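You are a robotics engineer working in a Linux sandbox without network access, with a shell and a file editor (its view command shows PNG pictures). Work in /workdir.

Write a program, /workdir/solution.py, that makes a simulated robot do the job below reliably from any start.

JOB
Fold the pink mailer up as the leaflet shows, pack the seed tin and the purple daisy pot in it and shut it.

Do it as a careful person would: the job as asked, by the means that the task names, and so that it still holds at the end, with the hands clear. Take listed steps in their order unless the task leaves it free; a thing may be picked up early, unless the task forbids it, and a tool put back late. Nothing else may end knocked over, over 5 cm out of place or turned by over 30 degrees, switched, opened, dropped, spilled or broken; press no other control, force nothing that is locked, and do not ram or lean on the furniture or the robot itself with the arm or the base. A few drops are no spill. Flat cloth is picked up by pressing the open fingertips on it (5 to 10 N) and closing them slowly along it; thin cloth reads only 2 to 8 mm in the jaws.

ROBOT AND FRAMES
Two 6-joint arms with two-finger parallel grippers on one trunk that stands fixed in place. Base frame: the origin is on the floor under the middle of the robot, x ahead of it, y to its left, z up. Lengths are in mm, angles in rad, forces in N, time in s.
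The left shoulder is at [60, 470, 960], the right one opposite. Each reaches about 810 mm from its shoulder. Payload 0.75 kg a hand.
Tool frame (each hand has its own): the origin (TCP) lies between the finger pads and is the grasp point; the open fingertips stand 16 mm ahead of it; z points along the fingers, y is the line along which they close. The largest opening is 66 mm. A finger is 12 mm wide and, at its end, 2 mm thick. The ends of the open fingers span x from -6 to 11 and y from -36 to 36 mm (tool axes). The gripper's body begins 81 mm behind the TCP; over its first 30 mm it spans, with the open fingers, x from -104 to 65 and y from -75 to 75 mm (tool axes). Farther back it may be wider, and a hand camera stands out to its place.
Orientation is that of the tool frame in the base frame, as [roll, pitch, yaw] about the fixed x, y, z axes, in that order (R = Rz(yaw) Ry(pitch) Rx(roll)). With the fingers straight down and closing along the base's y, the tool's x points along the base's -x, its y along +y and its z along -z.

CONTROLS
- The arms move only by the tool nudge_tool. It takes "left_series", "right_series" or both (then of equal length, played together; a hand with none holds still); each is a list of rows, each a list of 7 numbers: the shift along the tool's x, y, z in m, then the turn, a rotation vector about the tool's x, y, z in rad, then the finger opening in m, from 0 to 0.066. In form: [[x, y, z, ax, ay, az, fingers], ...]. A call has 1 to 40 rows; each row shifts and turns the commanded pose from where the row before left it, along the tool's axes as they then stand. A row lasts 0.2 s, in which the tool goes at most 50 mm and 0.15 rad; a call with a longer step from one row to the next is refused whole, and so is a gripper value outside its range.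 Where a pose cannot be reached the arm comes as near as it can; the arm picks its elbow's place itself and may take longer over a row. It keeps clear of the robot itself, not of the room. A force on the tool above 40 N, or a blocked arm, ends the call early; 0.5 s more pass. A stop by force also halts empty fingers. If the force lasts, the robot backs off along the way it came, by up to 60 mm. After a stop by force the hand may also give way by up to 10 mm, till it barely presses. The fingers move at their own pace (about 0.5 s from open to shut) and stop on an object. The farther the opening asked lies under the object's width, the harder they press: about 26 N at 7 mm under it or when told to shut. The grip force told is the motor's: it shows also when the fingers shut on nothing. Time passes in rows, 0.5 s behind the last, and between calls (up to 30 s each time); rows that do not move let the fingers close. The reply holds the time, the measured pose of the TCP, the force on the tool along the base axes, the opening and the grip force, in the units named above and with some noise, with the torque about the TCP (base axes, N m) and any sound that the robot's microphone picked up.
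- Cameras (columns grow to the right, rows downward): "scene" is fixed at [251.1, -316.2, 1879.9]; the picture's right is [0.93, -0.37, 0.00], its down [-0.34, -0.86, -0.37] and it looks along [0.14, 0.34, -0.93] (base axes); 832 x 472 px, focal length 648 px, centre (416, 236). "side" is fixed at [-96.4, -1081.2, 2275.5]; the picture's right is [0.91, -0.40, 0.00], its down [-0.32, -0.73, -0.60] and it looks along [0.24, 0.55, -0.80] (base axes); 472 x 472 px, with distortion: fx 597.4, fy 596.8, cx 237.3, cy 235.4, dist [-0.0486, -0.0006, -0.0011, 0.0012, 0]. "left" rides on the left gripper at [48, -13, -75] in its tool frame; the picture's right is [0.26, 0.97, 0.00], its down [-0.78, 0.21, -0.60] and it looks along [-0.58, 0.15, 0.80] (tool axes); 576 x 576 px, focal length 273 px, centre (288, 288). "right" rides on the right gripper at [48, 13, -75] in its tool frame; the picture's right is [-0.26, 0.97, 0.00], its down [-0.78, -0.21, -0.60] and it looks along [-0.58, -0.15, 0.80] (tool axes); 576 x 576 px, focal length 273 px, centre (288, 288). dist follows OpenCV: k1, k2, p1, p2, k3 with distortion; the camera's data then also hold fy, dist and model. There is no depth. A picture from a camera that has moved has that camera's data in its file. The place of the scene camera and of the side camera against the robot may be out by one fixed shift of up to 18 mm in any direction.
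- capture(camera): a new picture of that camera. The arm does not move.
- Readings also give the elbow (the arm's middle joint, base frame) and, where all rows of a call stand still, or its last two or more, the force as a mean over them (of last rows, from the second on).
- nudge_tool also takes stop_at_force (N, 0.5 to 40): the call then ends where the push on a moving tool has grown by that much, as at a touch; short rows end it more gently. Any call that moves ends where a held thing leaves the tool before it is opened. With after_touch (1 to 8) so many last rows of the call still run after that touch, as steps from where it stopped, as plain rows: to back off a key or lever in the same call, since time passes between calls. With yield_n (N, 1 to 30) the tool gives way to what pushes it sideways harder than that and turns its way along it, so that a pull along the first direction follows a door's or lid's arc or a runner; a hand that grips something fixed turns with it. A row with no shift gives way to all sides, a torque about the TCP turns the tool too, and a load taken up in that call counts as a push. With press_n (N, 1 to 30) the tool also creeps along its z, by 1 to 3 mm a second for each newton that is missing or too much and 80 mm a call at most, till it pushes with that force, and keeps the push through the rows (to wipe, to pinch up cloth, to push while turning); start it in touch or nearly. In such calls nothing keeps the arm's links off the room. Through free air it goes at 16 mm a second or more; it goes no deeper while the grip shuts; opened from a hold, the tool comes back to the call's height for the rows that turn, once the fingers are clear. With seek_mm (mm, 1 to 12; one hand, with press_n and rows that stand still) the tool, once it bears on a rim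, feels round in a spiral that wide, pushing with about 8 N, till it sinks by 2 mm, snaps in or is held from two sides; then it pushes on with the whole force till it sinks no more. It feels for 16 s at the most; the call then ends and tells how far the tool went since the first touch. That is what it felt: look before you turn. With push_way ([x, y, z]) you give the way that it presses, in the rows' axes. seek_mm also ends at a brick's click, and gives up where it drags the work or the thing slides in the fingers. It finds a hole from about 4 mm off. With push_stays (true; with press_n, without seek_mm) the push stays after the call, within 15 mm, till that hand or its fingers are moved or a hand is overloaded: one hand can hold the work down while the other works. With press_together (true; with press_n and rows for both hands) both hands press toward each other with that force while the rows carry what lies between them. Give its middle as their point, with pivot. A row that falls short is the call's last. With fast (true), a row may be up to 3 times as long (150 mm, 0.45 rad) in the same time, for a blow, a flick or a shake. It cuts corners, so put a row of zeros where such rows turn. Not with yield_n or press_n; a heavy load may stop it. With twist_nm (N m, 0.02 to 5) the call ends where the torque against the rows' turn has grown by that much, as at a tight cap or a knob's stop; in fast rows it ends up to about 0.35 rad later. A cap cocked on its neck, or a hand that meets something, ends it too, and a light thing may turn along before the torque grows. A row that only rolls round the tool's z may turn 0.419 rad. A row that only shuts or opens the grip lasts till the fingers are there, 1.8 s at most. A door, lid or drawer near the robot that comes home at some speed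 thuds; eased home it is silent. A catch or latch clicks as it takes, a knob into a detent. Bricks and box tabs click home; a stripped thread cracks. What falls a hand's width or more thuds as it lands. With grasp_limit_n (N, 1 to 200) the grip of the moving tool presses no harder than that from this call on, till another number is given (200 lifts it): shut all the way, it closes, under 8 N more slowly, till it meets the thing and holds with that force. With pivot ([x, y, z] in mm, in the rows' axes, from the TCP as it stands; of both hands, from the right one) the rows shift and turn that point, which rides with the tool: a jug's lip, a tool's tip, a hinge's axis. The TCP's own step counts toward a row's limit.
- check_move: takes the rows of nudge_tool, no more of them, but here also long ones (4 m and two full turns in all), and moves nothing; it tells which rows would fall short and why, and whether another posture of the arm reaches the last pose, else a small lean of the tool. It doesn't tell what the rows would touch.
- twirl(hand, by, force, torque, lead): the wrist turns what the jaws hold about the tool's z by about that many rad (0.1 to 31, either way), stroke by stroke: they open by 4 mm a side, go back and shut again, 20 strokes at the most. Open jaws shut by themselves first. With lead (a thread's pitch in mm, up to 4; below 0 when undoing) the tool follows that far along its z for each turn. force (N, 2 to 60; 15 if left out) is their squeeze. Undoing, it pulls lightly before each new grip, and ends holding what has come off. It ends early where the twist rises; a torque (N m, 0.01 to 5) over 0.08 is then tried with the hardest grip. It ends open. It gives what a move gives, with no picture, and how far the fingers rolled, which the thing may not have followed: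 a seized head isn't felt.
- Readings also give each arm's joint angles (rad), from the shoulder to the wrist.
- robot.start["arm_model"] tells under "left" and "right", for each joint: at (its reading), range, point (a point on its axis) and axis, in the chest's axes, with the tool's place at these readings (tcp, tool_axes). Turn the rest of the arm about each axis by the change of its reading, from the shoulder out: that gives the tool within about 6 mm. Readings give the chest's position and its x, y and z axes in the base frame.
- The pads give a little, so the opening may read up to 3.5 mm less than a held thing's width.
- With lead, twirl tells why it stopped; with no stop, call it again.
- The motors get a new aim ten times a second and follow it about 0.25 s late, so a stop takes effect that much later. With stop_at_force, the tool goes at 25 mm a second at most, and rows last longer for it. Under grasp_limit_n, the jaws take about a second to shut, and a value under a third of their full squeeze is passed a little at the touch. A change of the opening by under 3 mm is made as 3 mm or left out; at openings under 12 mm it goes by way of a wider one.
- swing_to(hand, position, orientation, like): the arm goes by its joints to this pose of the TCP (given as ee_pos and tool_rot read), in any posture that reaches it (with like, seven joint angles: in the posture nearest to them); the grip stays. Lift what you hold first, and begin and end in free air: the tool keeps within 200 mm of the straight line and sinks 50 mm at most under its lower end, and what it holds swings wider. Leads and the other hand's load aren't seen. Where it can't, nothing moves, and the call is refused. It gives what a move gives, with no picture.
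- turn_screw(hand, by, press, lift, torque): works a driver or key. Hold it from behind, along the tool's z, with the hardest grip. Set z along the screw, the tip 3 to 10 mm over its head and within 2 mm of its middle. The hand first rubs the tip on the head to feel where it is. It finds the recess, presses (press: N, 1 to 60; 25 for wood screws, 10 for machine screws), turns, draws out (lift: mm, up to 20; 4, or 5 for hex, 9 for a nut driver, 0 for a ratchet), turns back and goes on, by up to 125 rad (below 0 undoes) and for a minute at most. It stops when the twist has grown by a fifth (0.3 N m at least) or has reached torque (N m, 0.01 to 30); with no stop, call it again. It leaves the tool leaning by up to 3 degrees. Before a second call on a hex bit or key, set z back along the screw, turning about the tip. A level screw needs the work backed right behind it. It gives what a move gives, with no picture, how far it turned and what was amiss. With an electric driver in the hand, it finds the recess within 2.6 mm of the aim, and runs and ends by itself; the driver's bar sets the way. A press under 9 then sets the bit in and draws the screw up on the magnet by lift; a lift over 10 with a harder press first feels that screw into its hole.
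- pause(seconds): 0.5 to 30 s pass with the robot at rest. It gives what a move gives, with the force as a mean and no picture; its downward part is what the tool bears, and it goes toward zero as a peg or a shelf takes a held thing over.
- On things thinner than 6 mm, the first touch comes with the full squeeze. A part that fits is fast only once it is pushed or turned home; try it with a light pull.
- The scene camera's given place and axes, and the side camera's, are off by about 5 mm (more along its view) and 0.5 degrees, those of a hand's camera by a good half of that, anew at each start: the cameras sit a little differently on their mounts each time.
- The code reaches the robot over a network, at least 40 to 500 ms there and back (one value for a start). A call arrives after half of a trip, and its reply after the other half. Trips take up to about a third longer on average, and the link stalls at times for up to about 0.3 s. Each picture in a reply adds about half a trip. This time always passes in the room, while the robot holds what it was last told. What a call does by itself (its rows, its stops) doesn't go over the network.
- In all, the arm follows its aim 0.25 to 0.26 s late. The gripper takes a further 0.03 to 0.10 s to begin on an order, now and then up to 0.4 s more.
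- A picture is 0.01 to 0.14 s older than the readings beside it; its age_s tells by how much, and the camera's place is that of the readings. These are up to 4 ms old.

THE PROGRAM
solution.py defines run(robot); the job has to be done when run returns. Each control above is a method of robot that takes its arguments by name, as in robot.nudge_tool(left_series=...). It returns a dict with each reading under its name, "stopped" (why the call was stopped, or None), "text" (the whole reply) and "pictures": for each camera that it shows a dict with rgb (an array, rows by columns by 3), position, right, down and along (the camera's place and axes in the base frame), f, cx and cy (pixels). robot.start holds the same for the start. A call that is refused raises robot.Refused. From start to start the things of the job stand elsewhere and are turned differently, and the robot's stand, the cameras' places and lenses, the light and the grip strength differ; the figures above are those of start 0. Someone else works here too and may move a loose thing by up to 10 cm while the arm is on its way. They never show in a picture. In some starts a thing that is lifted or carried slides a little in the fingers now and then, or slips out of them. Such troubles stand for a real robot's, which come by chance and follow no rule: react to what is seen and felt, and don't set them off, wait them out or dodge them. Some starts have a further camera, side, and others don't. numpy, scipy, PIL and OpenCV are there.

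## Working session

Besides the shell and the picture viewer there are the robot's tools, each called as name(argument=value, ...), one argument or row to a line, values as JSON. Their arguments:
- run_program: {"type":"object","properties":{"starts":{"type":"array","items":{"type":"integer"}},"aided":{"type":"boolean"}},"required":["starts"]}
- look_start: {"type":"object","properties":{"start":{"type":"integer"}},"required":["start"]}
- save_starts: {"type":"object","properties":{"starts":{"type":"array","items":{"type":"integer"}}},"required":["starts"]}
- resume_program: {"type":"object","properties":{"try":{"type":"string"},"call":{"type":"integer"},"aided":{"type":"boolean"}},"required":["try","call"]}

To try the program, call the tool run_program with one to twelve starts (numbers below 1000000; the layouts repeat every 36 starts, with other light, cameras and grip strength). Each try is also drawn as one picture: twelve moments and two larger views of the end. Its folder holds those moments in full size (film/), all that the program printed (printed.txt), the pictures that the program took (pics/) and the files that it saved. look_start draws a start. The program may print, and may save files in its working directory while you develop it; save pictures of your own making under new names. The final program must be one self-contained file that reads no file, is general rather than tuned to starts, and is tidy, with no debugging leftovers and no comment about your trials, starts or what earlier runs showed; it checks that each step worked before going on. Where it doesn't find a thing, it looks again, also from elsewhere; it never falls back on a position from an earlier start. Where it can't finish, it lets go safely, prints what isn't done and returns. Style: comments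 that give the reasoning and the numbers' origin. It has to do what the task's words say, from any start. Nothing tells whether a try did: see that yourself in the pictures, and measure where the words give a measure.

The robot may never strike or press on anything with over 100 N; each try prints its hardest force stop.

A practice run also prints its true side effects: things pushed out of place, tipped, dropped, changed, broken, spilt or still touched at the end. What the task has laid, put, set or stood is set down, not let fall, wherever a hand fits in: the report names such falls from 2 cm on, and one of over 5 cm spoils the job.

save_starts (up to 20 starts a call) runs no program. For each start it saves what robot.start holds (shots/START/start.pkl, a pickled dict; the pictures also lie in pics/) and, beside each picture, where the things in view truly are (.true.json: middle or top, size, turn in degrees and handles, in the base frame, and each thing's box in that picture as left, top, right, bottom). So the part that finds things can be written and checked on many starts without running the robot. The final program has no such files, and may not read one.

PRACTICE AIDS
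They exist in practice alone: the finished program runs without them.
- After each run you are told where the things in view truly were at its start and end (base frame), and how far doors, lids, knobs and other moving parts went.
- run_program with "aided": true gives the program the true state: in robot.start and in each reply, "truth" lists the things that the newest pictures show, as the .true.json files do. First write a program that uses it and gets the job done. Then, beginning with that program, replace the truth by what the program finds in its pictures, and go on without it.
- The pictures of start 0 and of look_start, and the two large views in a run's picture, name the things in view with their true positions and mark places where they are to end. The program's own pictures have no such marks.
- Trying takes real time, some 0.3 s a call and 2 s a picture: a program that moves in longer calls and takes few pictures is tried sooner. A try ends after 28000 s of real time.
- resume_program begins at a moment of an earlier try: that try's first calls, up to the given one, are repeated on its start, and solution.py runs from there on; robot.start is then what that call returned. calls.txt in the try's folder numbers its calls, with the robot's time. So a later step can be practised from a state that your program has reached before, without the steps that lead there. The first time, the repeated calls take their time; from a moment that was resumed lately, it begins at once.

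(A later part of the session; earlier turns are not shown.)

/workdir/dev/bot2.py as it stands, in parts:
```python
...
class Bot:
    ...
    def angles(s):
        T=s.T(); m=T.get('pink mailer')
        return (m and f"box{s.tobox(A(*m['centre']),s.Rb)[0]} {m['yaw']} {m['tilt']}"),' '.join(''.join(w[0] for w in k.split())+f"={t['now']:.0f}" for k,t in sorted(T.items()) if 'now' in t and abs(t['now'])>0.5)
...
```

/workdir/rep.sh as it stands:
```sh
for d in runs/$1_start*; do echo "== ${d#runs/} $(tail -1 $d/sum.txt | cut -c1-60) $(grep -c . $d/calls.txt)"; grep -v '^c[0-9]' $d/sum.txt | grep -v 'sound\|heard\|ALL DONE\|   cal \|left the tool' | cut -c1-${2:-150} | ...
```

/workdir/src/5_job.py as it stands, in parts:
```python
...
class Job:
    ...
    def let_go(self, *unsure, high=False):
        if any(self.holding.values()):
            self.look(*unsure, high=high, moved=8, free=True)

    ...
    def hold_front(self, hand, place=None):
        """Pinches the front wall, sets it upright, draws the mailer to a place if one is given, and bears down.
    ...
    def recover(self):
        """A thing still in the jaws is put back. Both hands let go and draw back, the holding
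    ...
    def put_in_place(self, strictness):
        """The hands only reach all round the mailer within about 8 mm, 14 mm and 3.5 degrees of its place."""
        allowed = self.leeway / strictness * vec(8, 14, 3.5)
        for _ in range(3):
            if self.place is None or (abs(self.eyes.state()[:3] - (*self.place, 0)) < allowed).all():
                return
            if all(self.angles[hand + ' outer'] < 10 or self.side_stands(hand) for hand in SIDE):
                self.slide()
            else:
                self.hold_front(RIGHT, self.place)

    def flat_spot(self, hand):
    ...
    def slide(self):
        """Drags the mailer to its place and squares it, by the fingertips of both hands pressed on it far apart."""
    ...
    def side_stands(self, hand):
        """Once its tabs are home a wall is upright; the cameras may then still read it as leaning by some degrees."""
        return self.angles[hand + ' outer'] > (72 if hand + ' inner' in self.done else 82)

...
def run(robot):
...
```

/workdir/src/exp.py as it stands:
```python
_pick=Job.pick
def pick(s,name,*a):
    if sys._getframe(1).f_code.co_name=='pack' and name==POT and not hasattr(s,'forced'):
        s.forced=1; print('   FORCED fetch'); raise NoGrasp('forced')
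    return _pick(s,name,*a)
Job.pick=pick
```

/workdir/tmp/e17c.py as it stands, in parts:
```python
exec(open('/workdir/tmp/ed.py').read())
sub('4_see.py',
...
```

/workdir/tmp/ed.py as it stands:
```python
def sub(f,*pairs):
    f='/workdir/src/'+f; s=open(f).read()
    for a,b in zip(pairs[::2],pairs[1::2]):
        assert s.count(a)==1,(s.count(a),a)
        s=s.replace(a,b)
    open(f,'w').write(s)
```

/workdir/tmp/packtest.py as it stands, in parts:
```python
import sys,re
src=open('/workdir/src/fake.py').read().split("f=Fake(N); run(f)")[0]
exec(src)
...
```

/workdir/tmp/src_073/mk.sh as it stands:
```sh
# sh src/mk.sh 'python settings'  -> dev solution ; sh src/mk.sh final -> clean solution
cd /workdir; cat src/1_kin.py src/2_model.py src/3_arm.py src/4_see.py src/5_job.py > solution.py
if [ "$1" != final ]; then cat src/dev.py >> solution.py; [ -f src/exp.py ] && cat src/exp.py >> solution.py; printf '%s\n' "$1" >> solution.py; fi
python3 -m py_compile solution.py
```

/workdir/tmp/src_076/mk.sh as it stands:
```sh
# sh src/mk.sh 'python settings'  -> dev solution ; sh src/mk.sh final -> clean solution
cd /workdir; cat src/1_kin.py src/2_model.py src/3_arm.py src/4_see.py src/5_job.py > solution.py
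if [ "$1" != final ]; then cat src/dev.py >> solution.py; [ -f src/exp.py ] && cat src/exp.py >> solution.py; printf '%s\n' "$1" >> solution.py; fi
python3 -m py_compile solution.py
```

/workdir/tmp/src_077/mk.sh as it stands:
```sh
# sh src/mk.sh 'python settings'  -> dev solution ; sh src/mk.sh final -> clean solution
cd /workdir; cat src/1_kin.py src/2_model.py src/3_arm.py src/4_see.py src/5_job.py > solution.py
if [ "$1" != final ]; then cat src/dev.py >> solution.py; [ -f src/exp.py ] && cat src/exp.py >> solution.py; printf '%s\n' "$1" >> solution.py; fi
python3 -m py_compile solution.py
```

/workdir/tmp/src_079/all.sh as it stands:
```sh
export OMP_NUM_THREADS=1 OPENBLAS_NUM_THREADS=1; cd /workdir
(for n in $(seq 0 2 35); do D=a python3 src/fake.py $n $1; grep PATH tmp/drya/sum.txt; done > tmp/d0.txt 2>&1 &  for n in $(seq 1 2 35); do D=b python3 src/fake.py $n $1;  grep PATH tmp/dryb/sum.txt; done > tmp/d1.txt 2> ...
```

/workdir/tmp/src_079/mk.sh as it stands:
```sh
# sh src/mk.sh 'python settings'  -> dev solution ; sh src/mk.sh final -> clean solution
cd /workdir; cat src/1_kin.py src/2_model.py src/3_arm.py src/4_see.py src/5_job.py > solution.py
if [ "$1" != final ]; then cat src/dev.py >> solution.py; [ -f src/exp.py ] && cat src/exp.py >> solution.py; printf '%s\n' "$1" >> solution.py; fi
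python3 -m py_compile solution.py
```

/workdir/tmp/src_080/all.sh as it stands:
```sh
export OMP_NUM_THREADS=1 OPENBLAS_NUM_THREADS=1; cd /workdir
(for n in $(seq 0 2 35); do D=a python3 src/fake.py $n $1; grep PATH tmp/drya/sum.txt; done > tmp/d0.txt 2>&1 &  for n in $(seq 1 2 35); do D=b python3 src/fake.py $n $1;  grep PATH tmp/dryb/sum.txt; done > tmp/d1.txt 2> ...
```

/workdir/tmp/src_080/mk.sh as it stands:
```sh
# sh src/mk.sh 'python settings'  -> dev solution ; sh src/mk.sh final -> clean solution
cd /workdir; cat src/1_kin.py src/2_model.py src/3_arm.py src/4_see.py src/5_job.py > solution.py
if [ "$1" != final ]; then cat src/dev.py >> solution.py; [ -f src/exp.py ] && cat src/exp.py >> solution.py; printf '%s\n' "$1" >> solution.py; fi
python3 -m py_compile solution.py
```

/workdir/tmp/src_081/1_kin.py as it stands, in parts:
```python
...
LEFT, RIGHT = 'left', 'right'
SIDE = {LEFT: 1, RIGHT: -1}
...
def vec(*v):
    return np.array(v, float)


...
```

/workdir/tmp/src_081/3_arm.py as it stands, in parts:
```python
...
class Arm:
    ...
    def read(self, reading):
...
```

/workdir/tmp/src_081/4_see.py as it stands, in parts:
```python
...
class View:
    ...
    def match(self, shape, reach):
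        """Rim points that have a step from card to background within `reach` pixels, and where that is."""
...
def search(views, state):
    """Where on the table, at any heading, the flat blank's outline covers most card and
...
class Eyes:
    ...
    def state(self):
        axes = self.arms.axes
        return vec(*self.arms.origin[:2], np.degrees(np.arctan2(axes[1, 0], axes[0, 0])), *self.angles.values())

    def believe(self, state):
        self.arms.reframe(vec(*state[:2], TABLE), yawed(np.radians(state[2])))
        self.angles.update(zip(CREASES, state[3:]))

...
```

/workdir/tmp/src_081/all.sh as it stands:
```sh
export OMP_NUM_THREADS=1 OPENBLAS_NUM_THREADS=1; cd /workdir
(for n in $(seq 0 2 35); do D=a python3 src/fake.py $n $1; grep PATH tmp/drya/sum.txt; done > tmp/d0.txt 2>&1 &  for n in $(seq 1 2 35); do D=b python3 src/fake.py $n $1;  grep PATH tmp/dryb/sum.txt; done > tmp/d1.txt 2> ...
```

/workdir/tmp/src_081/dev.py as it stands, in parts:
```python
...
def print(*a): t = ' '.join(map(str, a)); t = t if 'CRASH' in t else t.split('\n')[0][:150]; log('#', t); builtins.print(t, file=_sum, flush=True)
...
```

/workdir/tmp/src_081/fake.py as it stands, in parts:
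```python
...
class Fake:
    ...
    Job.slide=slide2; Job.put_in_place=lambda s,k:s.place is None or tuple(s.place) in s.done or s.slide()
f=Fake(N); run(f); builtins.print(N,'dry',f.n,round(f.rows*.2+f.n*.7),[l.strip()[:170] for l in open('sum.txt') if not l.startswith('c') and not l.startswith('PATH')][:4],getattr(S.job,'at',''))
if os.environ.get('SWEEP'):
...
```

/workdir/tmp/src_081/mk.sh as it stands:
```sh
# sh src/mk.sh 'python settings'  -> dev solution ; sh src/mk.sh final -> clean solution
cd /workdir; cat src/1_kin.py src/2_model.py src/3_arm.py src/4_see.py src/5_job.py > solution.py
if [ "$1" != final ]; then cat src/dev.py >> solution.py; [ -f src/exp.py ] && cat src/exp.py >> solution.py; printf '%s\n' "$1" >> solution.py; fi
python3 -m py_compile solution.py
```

```bash
cd /workdir && grep -n "LOOK\|^--\|slide" runs/082_start1008/out.txt | awk -F: '$1>383' | cut -c1-150 | grep -v "slide.bear\|release" | head -70
```

```text
405:545 put_in_place.slide |l [-8 96 66] e[-4 0 -1] F[4 -11 7] w31.9 |r [-10 -52 62] e[-8 4 -5] F[-4 -4 12] w31.7 box(-3,18,0,t0) RI=88
406:546 put_in_place.slide |l [-8 97 66] e[-4 0 -1] F[2 -8 9] w31.7 |r [-10 -52 62] e[-8 4 -5] F[-3 -1 14] w31.9 box(-3,18,0,t0)
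407:547 put_in_place.slide |l [-8 97 66] e[-4 0 -1] F[-3 -5 9] w31.6 |r [-10 -53 62] e[-8 4 -5] F[-2 3 14] w31.9 box(-3,18,0,t0) RT=94 RI=86
408:548 put_in_place.slide |l [-8 96 66] e[-4 0 -1] F[-6 -3 6] w31.5 |r [-9 -54 61] e[-8 3 -6] F[-2 10 14] w32.6 box(-3,18,0,t0)
409:549 put_in_place.slide |l [-9 95 67] e[-1 -1 0] F[6 -7 4] w31.3 |r [-12 -55 63] e[-3 -1 -4] F[6 8 3] w31.1 box(-5,17,0,t0)
412:556 LOOK [382.2  38.1  -1. ]  | err [-1.2  0.6  0.1] tuck+3 RT-10 RI+9 0.3s 
419:564 put_in_place.slide |l [0 76 64] e[-3 -3 -3] F[-7 -3 14] w31.9 |r [4 -73 63] e[-1 1 -4] F[-7 1 12] w31.7 box(4,-1,1,t0) LI=90
420:565 put_in_place.slide |l [0 76 64] e[-3 -2 -3] F[-5 -7 14] w32.4 |r [4 -74 62] e[-1 1 -5] F[-4 8 14] w32.2 box(4,-1,1,t0)
421:566 put_in_place.slide |l [-1 76 64] e[-3 -2 -3] F[-3 -12 14] w32.8 |r [3 -74 62] e[-2 0 -5] F[1 15 12] w33.1 box(4,-1,1,t0)
422:567 put_in_place.slide |l [-1 76 63] e[-3 -2 -4] F[-2 -15 15] w33.3 |r [3 -74 62] e[-2 0 -5] F[2 18 15] w33.7 box(4,-1,1,t0)
423:568 put_in_place.slide |l [-3 76 65] e[-2 0 -2] F[8 -9 6] w31.6 |r [2 -74 63] e[-1 1 -4] F[6 9 4] w31.5 box(3,-1,1,t0)
426:575 LOOK [382.6  36.7  -0.1]  | err [-1.1  0.5 -0.1] LT-4 LI+4 RT-10 RI+9 0.3s 
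433:585 put_in_place.slide |l [0 76 64] e[-3 -3 -3] F[-6 -5 11] w31.9 |r [1 -72 62] e[-2 2 -5] F[-9 0 16] w32.1 box(5,0,-1,t0)
434:586 put_in_place.slide |l [0 77 63] e[-3 -3 -4] F[-5 -10 13] w32.8 |r [1 -72 62] e[-2 2 -5] F[-5 5 15] w32.6 box(5,0,-1,t0)
435:587 put_in_place.slide |l [0 77 63] e[-3 -3 -4] F[-3 -15 14] w33.4 |r [1 -72 61] e[-2 1 -6] F[2 14 14] w33.5 box(5,0,-1,t0)
436:588 put_in_place.slide |l [0 78 63] e[-3 -2 -4] F[0 -20 15] w33.9 |r [1 -72 61] e[-2 1 -6] F[6 23 13] w34.2 box(5,0,-1,t0)
437:589 put_in_place.slide |l [-2 78 65] e[-2 0 -2] F[7 -8 7] w31.7 |r [0 -72 63] e[-1 0 -4] F[5 4 5] w31.5 box(4,1,-1,t0)
440:596 LOOK [385.   38.4  -0.7]  | err [-1.   0.6 -0.3] LT-5 LI+5 RT-10 RI+9 0.3s 
449:613 LOOK [386.7  37.7  -0.1]  | err [0.6 0.  0.3] LT-5 LI+5 RT-10? RI+9? 0.2s 
458:628 LOOK [384.7  38.5  -0.6]  | err [-1.3  0.6 -0.2] LT-5 LI+5 RT-10 RI+9 0.2s 
460:-- bend the tuck flap
464:636 LOOK [386.2  43.2  -1.4]  | err [0.5 0.3 0.7] LT-5 LI+5 RT-10 RI+9 0.2s 
471:646 LOOK [384.9  43.3  -1.8] tuck=68 lid=-6 | err [-0.7  0.5  0.3] LT-5 LI+5 RT-10 RI+9 0.4s 
473:-- bend the left lid wing
475:652 LOOK [385.4  44.1  -2. ]  | err [-0.2  0.5  0.1] LT-5 LI+5 RT-9 RI+9 0.2s 
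482:664 put_in_place.slide |l [-11 47 61] e[-10 -6 -6] F[-3 4 14] w32.1 |r [3 -101 65] e[-1 -1 -2] F[3 11 8] w31.6 box(4,-23,4,t0) LI=88
483:665 put_in_place.slide |l [-11 47 61] e[-10 -5 -6] F[-1 0 14] w32.2 |r [3 -101 65] e[-1 -1 -2] F[0 10 6] w31.7 box(4,-23,4,t0) LT=94
484:666 put_in_place.slide |l [-11 47 61] e[-9 -5 -6] F[-2 -4 14] w32.4 |r [3 -101 65] e[-1 -1 -2] F[0 11 7] w31.6 box(4,-24,4,t0) LI=86
485:667 put_in_place.slide |l [-10 48 61] e[-9 -5 -6] F[-1 -9 14] w32.8 |r [3 -101 66] e[-1 -1 -1] F[0 11 5] w31.3 box(4,-24,4,t0)
486:668 put_in_place.slide |l [-14 48 61] e[-3 0 -6] F[8 -7 4] w31.3 |r [1 -101 66] e[-2 0 -1] F[4 9 6] w30.9 box(2,-23,4,t0)
489:675 LOOK [379.   24.1   6.5]  | err [-0.6  0.7 -0. ] LT-4 LI+4 LW-3 RT-10 RI+9 0.3s 
496:683 put_in_place.slide |l [13 71 61] e[-2 0 -6] F[-8 1 14] w32.2 |r [-4 -78 65] e[-2 3 -2] F[-2 8 15] w32.2 box(2,-1,-1,t0)
497:684 put_in_place.slide |l [13 71 61] e[-2 0 -6] F[-6 -5 14] w32.2 |r [-4 -78 65] e[-2 3 -2] F[0 11 16] w32.6 box(2,-1,-1,t0)
498:685 put_in_place.slide |l [13 71 61] e[-2 0 -6] F[0 -11 15] w33.0 |r [-4 -78 64] e[-2 3 -3] F[4 15 14] w33.0 box(2,-1,-1,t0)
499:686 put_in_place.slide |l [13 72 61] e[-2 1 -6] F[2 -19 14] w33.7 |r [-5 -78 64] e[-2 2 -3] F[5 19 15] w33.5 box(2,-1,-1,t0)
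500:687 put_in_place.slide |l [9 73 63] e[-4 0 -4] F[5 -8 3] w31.2 |r [-6 -77 66] e[-1 1 -1] F[5 3 6] w31.1 RI=84
503:694 LOOK [378.8  23.9   6.3]  | err [-0.   0.4  0.1] LT-9 LI+9 LW-3 RT-10 RI+9 0.3s 
510:703 put_in_place.slide |l [14 71 61] e[-1 -1 -6] F[-9 0 12] w31.7 |r [-4 -78 65] e[-3 3 -2] F[-4 6 15] w32.5 box(4,-1,-3,t0)
511:704 put_in_place.slide |l [14 71 61] e[-1 0 -6] F[-5 -6 15] w32.2 |r [-4 -78 65] e[-3 3 -2] F[-2 9 15] w32.8 box(4,-1,-3,t0)
512:705 put_in_place.slide |l [14 72 61] e[-1 0 -6] F[0 -14 14] w33.3 |r [-4 -78 64] e[-3 3 -3] F[1 14 14] w33.5 box(4,-1,-3,t0)
513:706 put_in_place.slide |l [14 72 60] e[-1 1 -7] F[3 -21 15] w34.1 |r [-4 -78 64] e[-3 3 -3] F[4 18 15] w33.7 box(4,-1,-3,t0) LI=84
514:707 put_in_place.slide |l [9 73 63] e[-5 1 -4] F[5 -9 3] w31.3 |r [-6 -78 66] e[-2 0 -1] F[8 7 4] w31.5 box(2,-0,-1,t0)
517:714 LOOK [379.9  24.2   5.3]  | err [-0.3  0.7  0.2] LT-10 LI+9 LW-3 RT-10 RI+9 0.3s 
521:720 LOOK [379.4  28.5   4.6]  | err [-0.3  0.5  0.3] LT-10 LI+9 LW-3? RT-10 RI+9 0.2s 
528:729 LOOK [379.2  28.6   4.6] LW=49 lid=-6 | err [-0.6  0.5  0.4] LT-10 LI+9 RT-10 RI+9 0.3s 
530:-- bend the right lid wing
532:734 LOOK [379.2  29.6   4.4]  | err [-0.9  1.2 -0.1] LT-10 LI+9 RT-9 RI+9 0.2s 
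536:740 LOOK [379.6  25.7   4.8]  | err [-0.6  0.5 -0.5] LT-9 LI+9 RT-9 RI+9 0.2s 
543:749 LOOK [380.1  25.6   4.7] RW=46 lid=-6 | err [-0.5  0.4 -0.6] LT-9 LI+9 RT-9 RI+9 0.3s 
545:-- fold the left lid wing
547:755 LOOK [380.1  24.2   5. ] front=91 | err [-1.1  0.8 -0.2] LT-9 LI+9 RT-9 RI+9 0.3s 
553:764 LOOK [378.2  22.4   5.3] front=90 | err [-0.1  0.9  0.7] LT-9 LI+9 RT-9 RI+9 0.2s 
560:776 LOOK [377.9  19.9   4.8] LW=92 lid=-6 | err [-0.   0.7  0.6] LT-9 LI+9 RT-9 RI+9 0.4s 
562:-- fold the right lid wing
564:782 LOOK [376.3  19.9   4.5]  | err [-1.   0.5  0. ] LT-9 LI+9 RT-9 RI+9 0.3s 
571:792 put_in_place.slide |l [10 73 62] e[-5 -2 -5] F[-10 -1 14] w31.9 |r [2 -74 63] e[-2 3 -4] F[-8 3 14] w31.9 box(6,0,-1,t0)
572:793 put_in_place.slide |l [11 73 62] e[-5 -2 -5] F[-9 -3 15] w32.2 |r [2 -74 63] e[-2 2 -4] F[-3 9 13] w32.4 box(6,0,-1,t0)
573:794 put_in_place.slide |l [11 74 61] e[-5 -2 -6] F[-6 -9 15] w32.8 |r [2 -75 63] e[-2 2 -4] F[4 17 13] w32.9 box(6,0,-1,t0)
574:795 put_in_place.slide |l [11 74 61] e[-5 -1 -6] F[-2 -21 12] w33.4 |r [2 -75 63] e[-2 2 -4] F[4 20 14] w33.9 box(6,0,-1,t0)
575:796 put_in_place.slide |l [9 73 63] e[-2 -1 -4] F[6 -8 2] w31.2 |r [0 -75 65] e[-2 0 -2] F[6 7 4] w31.1 box(5,0,-1,t0)
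578:803 LOOK [379.9  20.7   4.1]  | err [-1.   0.9  0. ] LT-10 LI+9 RT-10 RI+9 0.3s 
584:811 LOOK [378.8  20.8   3.7] front=90 | err [-0.3  1.4 -0.1] LT-10 LI+9 RT-10 RI+9 0.2s 
591:823 LOOK [378.7  24.9   5.1] RW=101 lid=-7 | err [-0.6  0.5  0. ] LT-10 LI+9 RT-10 RI+9 RW+8? 0.4s 
593:-- shut the lid
595:829 LOOK [378.5  24.    4.8]  | err [-0.3  0.6 -0. ] LT-10 LI+9 RT-10 RI+9 RW+8 0.3s 
599:835 LOOK [379.   20.6   5.4]  | err [-0.2  0.9 -0.2] LT-10 LI+9 RT-10 RI+9 RW+8? 0.2s 
606:849 LOOK [376.5  18.7   4.8] lid=89 tuck=91 | err [-0.4  0.6  0. ] tuck+3? LT-9 LI+9 RT-10 RI+9 RW+8 0.6s 
```

```bash
cd /workdir && cat > tmp/pip.py <<'EOF'
import glob,re
for d in sorted(glob.glob('runs/0[78]*_start*')):
    try: L=open(d+'/out.txt').read().split('\n')
    except: continue
    what='';last=None;pend=None;out=[]
    for l in L:
        if l.startswith('-- '): what=l[3:]
        m=re.match(r'(\d+) LOOK \[([^\]]*)\]',l)
        if m:
            v=[round(float(x)) for x in m[2].split()]
            if pend: out.append(f'{pend[0]}:{pend[1][-14:]}:{pend[2]}>{v}'.replace(' ','')); pend=None
            last=v
        k=re.match(r'\d+ put_in_place\.(\w+)',l)
        if k and not pend and re.search('side wall|lean|pack|tuck|lid',what) and 'prise' not in what and not ('left side' in what and k[1]=='slide' and 'latch' not in what): pend=(k[1][:5],what,last)
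    if out: print(d[5:],*out[:4])
EOF
python3 tmp/pip.py | cut -c1-260 | tail -40
```

```text
070_start14 hold_:rpledaisypot:[376,7,-4]>[386,21,-1] hold_:thetuckflap:[428,14,0]>[386,15,-2] hold_:leftlidwing:[359,13,6]>[386,19,-1] hold_:leftlidwing:[354,8,11]>[386,19,-1]
070_start7 hold_:leftsidewall:[401,17,-2]>[394,21,1]
071_start43 hold_:leftlidwing:[390,4,3]>[397,18,0] hold_:leftlidwing:[395,2,1]>[396,17,0] hold_:leftlidwing:[400,3,0]>[397,19,-1] hold_:rightlidwing:[402,30,0]>[396,18,0]
071_start48 hold_:rightlidwing:[370,32,-2]>[387,22,0] hold_:rightlidwing:[377,28,2]>[387,22,0] hold_:rightlidwing:[377,30,4]>[385,19,1]
071_start54 hold_:leftlidwing:[388,6,4]>[395,20,0] hold_:leftlidwing:[394,9,-1]>[392,18,-1] hold_:leftlidwing:[392,8,-1]>[395,17,0] hold_:rightlidwing:[391,22,1]>[389,18,1]
071_start57 hold_:leftlidwing:[399,10,1]>[394,21,0] hold_:leftlidwing:[387,12,4]>[395,21,0]
072_start75 slide:rightlidwing:[355,-65,-4]>[383,-60,13] slide:rightlidwing:[383,-60,13]>[397,-51,19] slide:rightlidwing:[397,-51,19]>[410,-36,19]
072_start88 slide:rightlidwing:[378,4,-3]>[429,-2,-1] slide:rightlidwing:[429,-2,-1]>[389,17,0]
079_start123 slide:rpledaisypot:[389,151,0]>[386,20,1]
082_start1008 slide:rpledaisypot:[389,20,-1]>[382,38,-1] slide:rpledaisypot:[382,38,-1]>[383,37,0] slide:rpledaisypot:[383,37,0]>[385,38,-1] slide:leftlidwing:[385,44,-2]>[379,24,6]
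082_start1021 slide:rpledaisypot:[391,24,-3]>[384,37,-1]
082_start1033 slide:rpledaisypot:[392,20,-1]>[388,41,-1] slide:leftlidwing:[388,45,-2]>[378,21,4] slide:leftlidwing:[378,21,4]>[381,22,3] slide:shutthelid:[376,22,3]>[381,22,2]
082_start1040 slide:rpledaisypot:[388,20,-3]>[384,38,-2]
```

```bash
cd /workdir && python3 - <<'EOF'
exec(open('/workdir/tmp/ed.py').read())
sub('5_job.py',
"""        for _ in range(3):
            if self.place is None or (abs(self.eyes.state()[:3] - (*self.place, 0)) < allowed).all():
                return
            if all(self.angles[hand + ' outer'] < 10 or self.side_stands(hand) for hand in SIDE):
                self.slide()
            else:
                self.hold_front(RIGHT, self.place)
""",
"""        for _ in range(3 if self.place is not None else 0):
            off = abs(self.eyes.state()[:3] - (*self.place, 0))
            if (off < allowed).all():
                return
            # Fingertips on the ridges steer the box less well than a pinch of its front wall, but reach it farther off.
            flat = [self.angles[hand + ' outer'] < 10 for hand in SIDE]
            firm = all(lies or self.side_stands(hand) for lies, hand in zip(flat, SIDE))
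            if all(flat) or firm and (off > (35, 40, 12)).any():
                self.slide()
            else:
                self.hold_front(RIGHT, self.place)
""")
EOF
sh src/mk.sh ''; export OMP_NUM_THREADS=1; cat > tmp/hftest.py <<'EOF'
import sys,re
src=open('/workdir/src/fake.py').read().split("f=Fake(N); run(f)")[0]
exec(src)
step,offs=eval(sys.argv[2]); sys.argv=sys.argv[:2]
_until=Job.until
def until(s,what,*a):
    if what==step:
        for off in offs:
            s.let_go(); st=s.eyes.state(); st[:3]=vec(391,20,0)+off; s.eyes.believe(st)
            try: s.put_in_place(1); r='ok'
            except Trouble as t: r=str(t)[:40]; s.recover()
            if r!='ok': builtins.print(step,off,r)
        s.let_go(); st=s.eyes.state(); st[:3]=vec(391,20,0); s.eyes.believe(st)
    return _until(s,what,*a)
Job.until=until
f=Fake(N); run(f)
builtins.print(step,[l.strip()[:100] for l in open('sum.txt') if not l.startswith('c')][:4])
EOF
O='[(x,y,a) for x in (-34,0,34) for y in (-39,0,39) for a in (-11,0,11)]'; i=0; for st in 'fold the right side wall' 'pack the seed tin' 'bend the left lid wing' 'shut the lid'; do i=$((i+1)); (D=p$i python3 tmp/hftest.py 6 "'$st',$O" 2>&1 | tail -14 | cut -c1-200) & [ $((i%2)) = 0 ] && wait; done; wait
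```

```text
fold the right side wall ['FORCED fetch', 'ALL DONE']
pack the seed tin ['FORCED fetch', 'ALL DONE']
shut the lid ['FORCED fetch', 'ALL DONE']
bend the left lid wing ['FORCED fetch', 'ALL DONE']
```

```bash
cd /workdir && export OMP_NUM_THREADS=1; sed 's/sys.argv=sys.argv\[:2\]//' tmp/hftest.py > tmp/hftest2.py; O='[(-34,y,a) for y in (-39,39) for a in (-11,11)]'; i=0; for st in 'pack the seed tin' 'shut the lid'; do i=$((i+1)); (D=p$i python3 tmp/hftest2.py 6 "'$st',$O" 2>&1 | tail -1 | cut -c1-200;  grep "PATH.*platform" tmp/dryp$i/sum.txt | cut -c1-200 | head -8) &  done; wait; grep -n "^PLATFORM" src/*.py
```

```text
pack the seed tin ["PATH 76 grip {'l.fing+1-table': 1}", "PATH 198 hold_front {'r.fing+1-right front ear': -3}", "PATH 260 hold_front {'l.fing-1-left top': -2, 'l.fing-1-left inner': -2}", "PATH 306 h
shut the lid ["PATH 76 grip {'l.fing+1-table': 1}", "PATH 198 hold_front {'r.fing+1-right front ear': -3}", "PATH 260 hold_front {'l.fing-1-left top': -2, 'l.fing-1-left inner': -2}", 'FORCED fetch']
src/3_arm.py:18:PLATFORM = (175.0, 840.0)       # the robot's own platform lies behind this x and below this z
```

```bash
cd /workdir && sh src/mk.sh 'AIDED_LOOK=False; AIDED_THINGS=False'
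```

```text
(no output)
```

run_program(
  starts=[1008,1033,1050],
  aided=true,
)

```text
start 1008: the program ran to its end; ended at 1203 s after 703 calls; force stops 0; side effects: none; picture: runs/083_start1008/film.png
truly, at the start (base frame, mm): pink mailer middle [319.0, 202.0, 741.0], turned -98.0 degrees; seed tin middle [332.0, -81.0, 749.0], turned 105.0 degrees; pink mailer inside top [323.0, 201.0, 743.0], turned -98.0 degrees; purple daisy pot middle [492.0, 3.0, 758.0], turned 118.0 degrees; pink mailer right inner wall middle [295.0, 17.0, 741.0], turned to 0.0 degrees (shut 90.0, open 0.0); pink mailer right wall top middle [299.0, 51.0, 741.0], turned to 0.0 degrees (shut 90.0, open 0.0); pink mailer right outer wall middle [304.0, 87.0, 741.0], turned to -0.0 degrees (shut 90.0, open 0.0); pink mailer right back ear middle [390.0, 88.0, 741.0], turned to 0.0 degrees (shut 90.0, open 0.0); pink mailer left back ear middle [418.0, 294.0, 741.0], turned to 0.0 degrees (shut 90.0, open 0.0); pink mailer left outer wall middle [335.0, 317.0, 741.0], turned to -0.0 degrees (shut 90.0, open 0.0); pink mailer left wall top middle [340.0, 353.0, 741.0], turned to 0.0 degrees (shut 90.0, open 0.0); pink mailer right lid wing middle [477.0, 84.0, 741.0], turned to 0.0 degrees (shut 90.0, open 0.0); pink mailer back wall middle [405.0, 190.0, 741.0], turned to -0.0 degrees (shut 90.0, open 0.0); pink mailer left lid wing middle [502.0, 274.0, 741.0], turned to 0.0 degrees (shut 90.0, open 0.0); pink mailer left inner wall middle [344.0, 387.0, 741.0], turned to 0.0 degrees (shut 90.0, open 0.0); pink mailer right front ear middle [221.0, 110.0, 741.0], turned to -0.0 degrees (shut 90.0, open 0.0)
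truly, at the end (base frame, mm): pink mailer middle [389.0, 10.0, 741.0], turned -90.0 degrees; seed tin middle [387.0, -8.0, 752.0], turned 97.0 degrees; pink mailer inside top [393.0, 10.0, 743.0], turned -90.0 degrees; purple daisy pot middle [406.0, 42.0, 761.0], turned 125.0 degrees; pink mailer right wall top middle [388.0, -70.0, 806.0], turned to 92.9 degrees (shut 90.0, open 0.0); pink mailer left wall top middle [389.0, 91.0, 806.0], turned to 93.0 degrees (shut 90.0, open 0.0); pink mailer right outer wall middle [388.0, -73.0, 774.0], turned to 89.6 degrees (shut 90.0, open 0.0); pink mailer left outer wall middle [389.0, 94.0, 774.0], turned to 89.6 degrees (shut 90.0, open 0.0); pink mailer right lid wing middle [390.0, -61.0, 780.0], turned to 91.7 degrees (shut 90.0, open 0.0); pink mailer right back ear middle [418.0, -70.0, 772.0], turned to 89.5 degrees (shut 90.0, open 0.0); pink mailer right inner wall middle [388.0, -66.0, 774.0], turned to 86.5 degrees (shut 90.0, open 0.0); pink mailer left lid wing middle [390.0, 81.0, 780.0], turned to 92.8 degrees (shut 90.0, open 0.0); pink mailer left back ear middle [418.0, 90.0, 772.0], turned to 89.5 degrees (shut 90.0, open 0.0); pink mailer left inner wall middle [389.0, 87.0, 774.0], turned to 86.4 degrees (shut 90.0, open 0.0); pink mailer right front ear middle [358.0, -69.0, 773.0], turned to 89.8 degrees (shut 90.0, open 0.0); pink mailer left front ear middle [358.0, 91.0, 773.0], turned to 89.5 degrees (shut 90.0, open 0.0)
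truly, parts that move: pink mailer right inner wall turns from 90 (shut) to 0 (open) degrees: 0 at the start, 0 to 109.6 on the way, 86.5 at the end; pink mailer right wall top turns from 90 (shut) to 0 (open) degrees: 0 at the start, 0 to 99.1 on the way, 92.9 at the end; pink mailer right outer wall turns from 90 (shut) to 0 (open) degrees: -0 at the start, -0.1 to 90.4 on the way, 89.6 at the end; pink mailer right back ear turns from 90 (shut) to 0 (open) degrees: 0 at the start, -29.5 to 172 on the way, 89.5 at the end; pink mailer left back ear turns from 90 (shut) to 0 (open) degrees: 0 at the start, -17 to 172 on the way, 89.5 at the end; pink mailer left outer wall turns from 90 (shut) to 0 (open) degrees: -0 at the start, -0 to 90.4 on the way, 89.6 at the end; pink mailer left wall top turns from 90 (shut) to 0 (open) degrees: 0 at the start, 0 to 95.8 on the way, 93 at the end; pink mailer right lid wing turns from 90 (shut) to 0 (open) degrees: 0 at the start, 0 to 172 on the way, 91.7 at the end

start 1033: the program ran to its end; ended at 1233 s after 704 calls; force stops 0; side effects: none; picture: runs/083_start1033/film.png
truly, at the start (base frame, mm): pink mailer middle [316.0, 165.0, 741.0], turned -87.0 degrees; seed tin middle [494.0, -2.0, 749.0], turned 75.0 degrees; pink mailer inside top [320.0, 165.0, 743.0], turned -87.0 degrees; purple daisy pot middle [359.0, -140.0, 758.0], turned -143.0 degrees; pink mailer left back ear middle [396.0, 272.0, 741.0], turned to 0.0 degrees (shut 90.0, open 0.0); pink mailer back wall middle [403.0, 169.0, 741.0], turned to -0.0 degrees (shut 90.0, open 0.0); pink mailer left outer wall middle [311.0, 281.0, 741.0], turned to -0.0 degrees (shut 90.0, open 0.0); pink mailer left wall top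 middle [309.0, 316.0, 741.0], turned to 0.0 degrees (shut 90.0, open 0.0); pink mailer left lid wing middle [483.0, 269.0, 741.0], turned to 0.0 degrees (shut 90.0, open 0.0); pink mailer lid middle [487.0, 173.0, 741.0], turned to -0.0 degrees (shut 90.0, open 0.0); pink mailer left inner wall middle [307.0, 352.0, 741.0], turned to 0.0 degrees (shut 90.0, open 0.0); pink mailer left front ear middle [226.0, 264.0, 741.0], turned to -0.0 degrees (shut 90.0, open 0.0); pink mailer front wall middle [230.0, 161.0, 741.0], turned to 0.0 degrees (shut 90.0, open 0.0); pink mailer right inner wall middle [325.0, -22.0, 741.0], turned to 0.0 degrees (shut 90.0, open 0.0); pink mailer right back ear middle [406.0, 65.0, 741.0], turned to 0.0 degrees (shut 90.0, open 0.0); pink mailer right wall top middle [323.0, 13.0, 741.0], turned to 0.0 degrees (shut 90.0, open 0.0)
truly, at the end (base frame, mm): pink mailer middle [379.0, 14.0, 741.0], turned -87.0 degrees; seed tin middle [377.0, -3.0, 752.0], turned 68.0 degrees; pink mailer inside top [383.0, 14.0, 743.0], turned -87.0 degrees; purple daisy pot middle [397.0, 45.0, 761.0], turned -131.0 degrees; pink mailer right wall top middle [383.0, -66.0, 806.0], turned to 93.2 degrees (shut 90.0, open 0.0); pink mailer left wall top middle [375.0, 94.0, 807.0], turned to 88.0 degrees (shut 90.0, open 0.0); pink mailer right outer wall middle [383.0, -69.0, 774.0], turned to 89.6 degrees (shut 90.0, open 0.0); pink mailer right lid wing middle [384.0, -57.0, 781.0], turned to 91.4 degrees (shut 90.0, open 0.0); pink mailer left outer wall middle [375.0, 98.0, 774.0], turned to 89.6 degrees (shut 90.0, open 0.0); pink mailer right inner wall middle [383.0, -62.0, 774.0], turned to 86.2 degrees (shut 90.0, open 0.0); pink mailer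 right back ear middle [413.0, -64.0, 772.0], turned to 89.5 degrees (shut 90.0, open 0.0); pink mailer left back ear middle [405.0, 95.0, 772.0], turned to 90.1 degrees (shut 90.0, open 0.0); pink mailer left lid wing middle [377.0, 84.0, 781.0], turned to 94.7 degrees (shut 90.0, open 0.0); pink mailer left inner wall middle [376.0, 90.0, 775.0], turned to 91.4 degrees (shut 90.0, open 0.0); pink mailer left front ear middle [345.0, 93.0, 773.0], turned to 90.0 degrees (shut 90.0, open 0.0); pink mailer lid middle [380.0, 14.0, 805.0], turned to 90.9 degrees (shut 90.0, open 0.0)
truly, parts that move: pink mailer left back ear turns from 90 (shut) to 0 (open) degrees: 0 at the start, -16.7 to 172 on the way, 90.1 at the end; pink mailer back wall turns from 90 (shut) to 0 (open) degrees: -0 at the start, -0 to 148.6 on the way, 91.2 at the end; pink mailer left outer wall turns from 90 (shut) to 0 (open) degrees: -0 at the start, -0.6 to 90.7 on the way, 89.6 at the end; pink mailer left wall top turns from 90 (shut) to 0 (open) degrees: 0 at the start, 0 to 88.8 on the way, 88 at the end; pink mailer left lid wing turns from 90 (shut) to 0 (open) degrees: 0 at the start, -4.4 to 172 on the way, 94.7 at the end; pink mailer lid turns from 90 (shut) to 0 (open) degrees: -0 at the start, -9.3 to 91.5 on the way, 90.9 at the end; pink mailer left inner wall turns from 90 (shut) to 0 (open) degrees: 0 at the start, 0 to 109.6 on the way, 91.4 at the end; pink mailer left front ear turns from 90 (shut) to 0 (open) degrees: -0 at the start, -10.1 to 172 on the way, 90 at the end

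start 1050: the program ran to its end; ended at 1263 s after 671 calls; force stops 0; side effects: none; picture: runs/083_start1050/film.png
truly, at the start (base frame, mm): pink mailer middle [246.0, 59.0, 741.0], turned -86.0 degrees; seed tin middle [400.0, -194.0, 749.0], turned 24.0 degrees; pink mailer inside top [250.0, 60.0, 743.0], turned -86.0 degrees; purple daisy pot middle [528.0, -151.0, 758.0], turned -177.0 degrees; pink mailer left lid wing middle [410.0, 167.0, 741.0], turned to 0.0 degrees (shut 90.0, open 0.0); pink mailer left back ear middle [324.0, 169.0, 741.0], turned to 0.0 degrees (shut 90.0, open 0.0); pink mailer lid middle [417.0, 71.0, 741.0], turned to -0.0 degrees (shut 90.0, open 0.0); pink mailer back wall middle [333.0, 65.0, 741.0], turned to -0.0 degrees (shut 90.0, open 0.0); pink mailer tuck flap middle [498.0, 77.0, 741.0], turned to -0.0 degrees (shut 90.0, open 0.0); pink mailer left outer wall middle [238.0, 175.0, 741.0], turned to -0.0 degrees (shut 90.0, open 0.0); pink mailer left wall top middle [235.0, 211.0, 741.0], turned to 0.0 degrees (shut 90.0, open 0.0); pink mailer right lid wing middle [424.0, -24.0, 741.0], turned to 0.0 degrees (shut 90.0, open 0.0); pink mailer left inner wall middle [233.0, 246.0, 741.0], turned to 0.0 degrees (shut 90.0, open 0.0); pink mailer right back ear middle [338.0, -38.0, 741.0], turned to 0.0 degrees (shut 90.0, open 0.0); pink mailer left front ear middle [154.0, 157.0, 741.0], turned to -0.0 degrees (shut 90.0, open 0.0); pink mailer right inner wall middle [260.0, -127.0, 741.0], turned to 0.0 degrees (shut 90.0, open 0.0)
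truly, at the end (base frame, mm): pink mailer middle [379.0, 34.0, 741.0], turned -90.0 degrees; seed tin middle [375.0, 19.0, 752.0], turned 11.0 degrees; pink mailer inside top [383.0, 34.0, 743.0], turned -90.0 degrees; purple daisy pot middle [400.0, 66.0, 761.0], turned -164.0 degrees; pink mailer right wall top middle [379.0, -46.0, 806.0], turned to 91.8 degrees (shut 90.0, open 0.0); pink mailer left wall top middle [380.0, 114.0, 806.0], turned to 92.9 degrees (shut 90.0, open 0.0); pink mailer right outer wall middle [379.0, -49.0, 774.0], turned to 89.6 degrees (shut 90.0, open 0.0); pink mailer right lid wing middle [380.0, -37.0, 780.0], turned to 93.3 degrees (shut 90.0, open 0.0); pink mailer right back ear middle [408.0, -46.0, 772.0], turned to 89.5 degrees (shut 90.0, open 0.0); pink mailer left outer wall middle [380.0, 118.0, 774.0], turned to 89.6 degrees (shut 90.0, open 0.0); pink mailer right inner wall middle [379.0, -42.0, 774.0], turned to 87.6 degrees (shut 90.0, open 0.0); pink mailer left lid wing middle [381.0, 105.0, 780.0], turned to 93.6 degrees (shut 90.0, open 0.0); pink mailer right front ear middle [348.0, -46.0, 773.0], turned to 89.8 degrees (shut 90.0, open 0.0); pink mailer left back ear middle [409.0, 114.0, 772.0], turned to 89.5 degrees (shut 90.0, open 0.0); pink mailer left inner wall middle [380.0, 111.0, 774.0], turned to 86.5 degrees (shut 90.0, open 0.0); pink mailer left front ear middle [349.0, 114.0, 773.0], turned to 89.6 degrees (shut 90.0, open 0.0)
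truly, parts that move: pink mailer left lid wing turns from 90 (shut) to 0 (open) degrees: 0 at the start, -3.2 to 172 on the way, 93.6 at the end; pink mailer left back ear turns from 90 (shut) to 0 (open) degrees: 0 at the start, -18 to 172 on the way, 89.5 at the end; pink mailer lid turns from 90 (shut) to 0 (open) degrees: -0 at the start, -8.6 to 91.4 on the way, 91.3 at the end; pink mailer back wall turns from 90 (shut) to 0 (open) degrees: -0 at the start, -0 to 149.7 on the way, 90.3 at the end; pink mailer tuck flap turns from 90 (shut) to 0 (open) degrees: -0 at the start, -0 to 113.6 on the way, 88.3 at the end; pink mailer left outer wall turns from 90 (shut) to 0 (open) degrees: -0 at the start, -0.1 to 90.5 on the way, 89.6 at the end; pink mailer left wall top turns from 90 (shut) to 0 (open) degrees: 0 at the start, 0 to 95.8 on the way, 92.9 at the end; pink mailer right lid wing turns from 90 (shut) to 0 (open) degrees: 0 at the start, 0 to 172 on the way, 93.3 at the end
```

```bash
cd /workdir && sh rep.sh 083 170 12; python3 tmp/pip.py | grep ^083 | cut -c1-250; grep -n "click\|side wall" runs/083_start1033/sum.txt | cut -c1-200; awk '/^-- fold the left side/,/^-- fold the right side/' runs/083_start1033/out.txt | cut -c1-170 | tail -36
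```

```text
== 083_start1008 ALL DONE 703
   FORCED fetch
== 083_start1033 ALL DONE 704
   FORCED fetch
== 083_start1050 ALL DONE 671
   FORCED fetch
083_start1008 hold_:rpledaisypot:[393,20,-2]>[394,39,0] hold_:leftlidwing:[394,44,-2]>[389,21,1]
083_start1033 hold_:rpledaisypot:[398,18,1]>[391,40,0] hold_:leftlidwing:[392,45,0]>[387,20,1]
083_start1050 hold_:rpledaisypot:[392,19,1]>[390,38,0]
16:   >> 396 heard: click, click
17:c402 fold the left side wall [396  18   0] front=90 back=88 LO=90 LT=80 LI=99 LFE=90 LBE=90 LW=1 RFE=97
18:c402 latch the left side wall [396  18   0]
22:   >> 442 heard: click, click
23:c448 fold the right side wall [397  19   0] RO=90 RT=82 RI=98 RFE=90
24:c448 latch the right side wall [397  19   0]
374 swing_lid.grip |l [76 97 108] e[-4 -2 -1] F[-5 2 3] w45.0
375 grip.pinch |l [79 97 108] e[-1 -2 -1] F[-4 2 1] w1.7
376 stand_back.swing_lid |l [60 98 113] e[-1 -2 0] F[-5 1 2] w1.7 back=87 LW=-3
377 swing_lid.back_off |l [61 99 113] e[0 -1 0] F[-1 1 1] w45.0 back=85 LW=1
378 swing_lid.back_off |l [66 152 133] e[1 1 0] F[7 -1 -5] w45.0
381 LOOK [396.3  21.2  -1.1] back=84 lid=1 LW=2 | err [-0.6  0.7  0.1] LFE+3 LBE+4 RFE+5 RBE+5 0.5s 
382 fold_side.travel |l [5 240 35] e[-1 0 0] F[-4 0 2]
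383 fold_side |l [5 232 13] e[-1 0 -1] F[-4 1 3]
387 fold_side |r [-60 -49 51] e[-1 -2 -2] F[6 6 -3] w2.1 box(-6,-8,1,t5) RO=5
388 fold_side |l [12 202 25] e[6 9 0] F[0 4 -4] box(-3,-13,-0,t5) back=84 LO=4 LT=3 LI=2
389 fold_side |l [12 185 50] e[6 6 0] F[1 3 -4] |r [-54 -41 47] e[5 -2 0] F[-5 -9 17] w2.1 box(1,-6,0,t0) LO=13 LT=24 LI=14 RO=0
390 LOOK [396.2  16.1  -0.7] LO=25 LT=12 LI=12 | err [-1.   0.7  0.3] LO+13 LT-12 LI-3 LFE+3 LBE+4 RFE+5 RBE+5 0.2s 
391 fold_side |l [8 91 87] e[2 2 0] F[-4 4 3] LO=84 LT=16 LI=4
392 fold_side |l [12 55 67] e[6 1 5] F[-4 5 5] w42.4 LO=91 LT=85 LI=12
393 fold_side |l [10 44 22] e[4 0 3] F[-4 6 6] w40.3 LT=88 LI=58 LFE=98 LBE=94
394 fold_side |l [10 77 20] e[4 0 -1] F[7 -9 -4] w9.1 LT=70 LI=110 LFE=90 LBE=90
395 fold_side |l [10 81 21] e[4 0 -1] F[5 -5 -6] w8.2
#    >> 396 heard: click, click
396 fold_side |l [4 83 8] e[-2 2 -7] F[5 -6 12] w9.1 box(-0,2,1,t0) back=87 LT=81 LI=100
397 fold_side |l [5 83 6] e[0 0 0] F[-1 -1 9] w8.9 box(-0,2,1,t0)
398 fold_side |l [5 83 5] e[1 0 -1] F[2 0 2] w23.9 box(-0,2,1,t0)
399 fold_side.back_off |l [-16 84 104] e[1 1 0] F[0 0 -4] w23.9 box(-0,2,1,t0)
402 LOOK [395.6  18.   -0. ] LO=89 LT=85 LI=94 back=87 | err [-0.6 -0.3  0.2] LT+5 LI-6 RFE+5 RBE+5 0.4s 
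# c402 fold the left side wall [396  18   0] front=90 back=88 LO=90 LT=80 LI=99 LFE=90 LBE=90 LW=1 RFE=97
-- latch the left side wall
# c402 latch the left side wall [396  18   0]
-- lean the lid back
403 grip.travel |l [56 152 132] e[-1 0 1] F[-4 0 2] w44.8
404 swing_lid.grip |l [57 100 113] e[-1 0 0] F[-5 2 2] w44.8
405 grip.pinch |l [59 99 112] e[1 -1 -1] F[-3 2 3] w1.7
406 lean_lid.swing_lid |l [63 100 111] e[-1 0 0] F[7 -3 -5] w1.7 back=90 lid=-9 LW=-3
407 swing_lid.back_off |l [63 101 110] e[-1 1 -1] F[2 -2 -4] w44.8 LW=1
408 swing_lid.back_off |l [72 151 132] e[2 0 0] F[7 -3 -4] w44.8
411 LOOK [395.9  19.6   0. ] back=89 lid=-8 LW=2 | err [-0.2  1.   0.2] LT+5 LI-5 RFE+5 RBE+5 0.5s 
# c411 lean the lid back [396  19   0] lid=-9
-- fold the right side wall
```

```bash
cd /workdir && mv src/exp.py tmp/exp_forcefetch.py && sh src/mk.sh '' && sh src/all.sh >/dev/null; cat tmp/d0.txt tmp/d1.txt | grep -c 'ALL DONE'; sh src/mk.sh final && awk 'length>128' solution.py | wc -l; python3 -m pyflakes solution.py 2>&1 | head; cp solution.py tmp/final_b.py; cp -r src tmp/src_084; md5sum solution.py; grep -n "open(\|pickle\|truth" solution.py
```

```text
36
0
python3.13: No module named pyflakes
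b7fb3d7e3e0d76744223ede2804e8b25  solution.py
```

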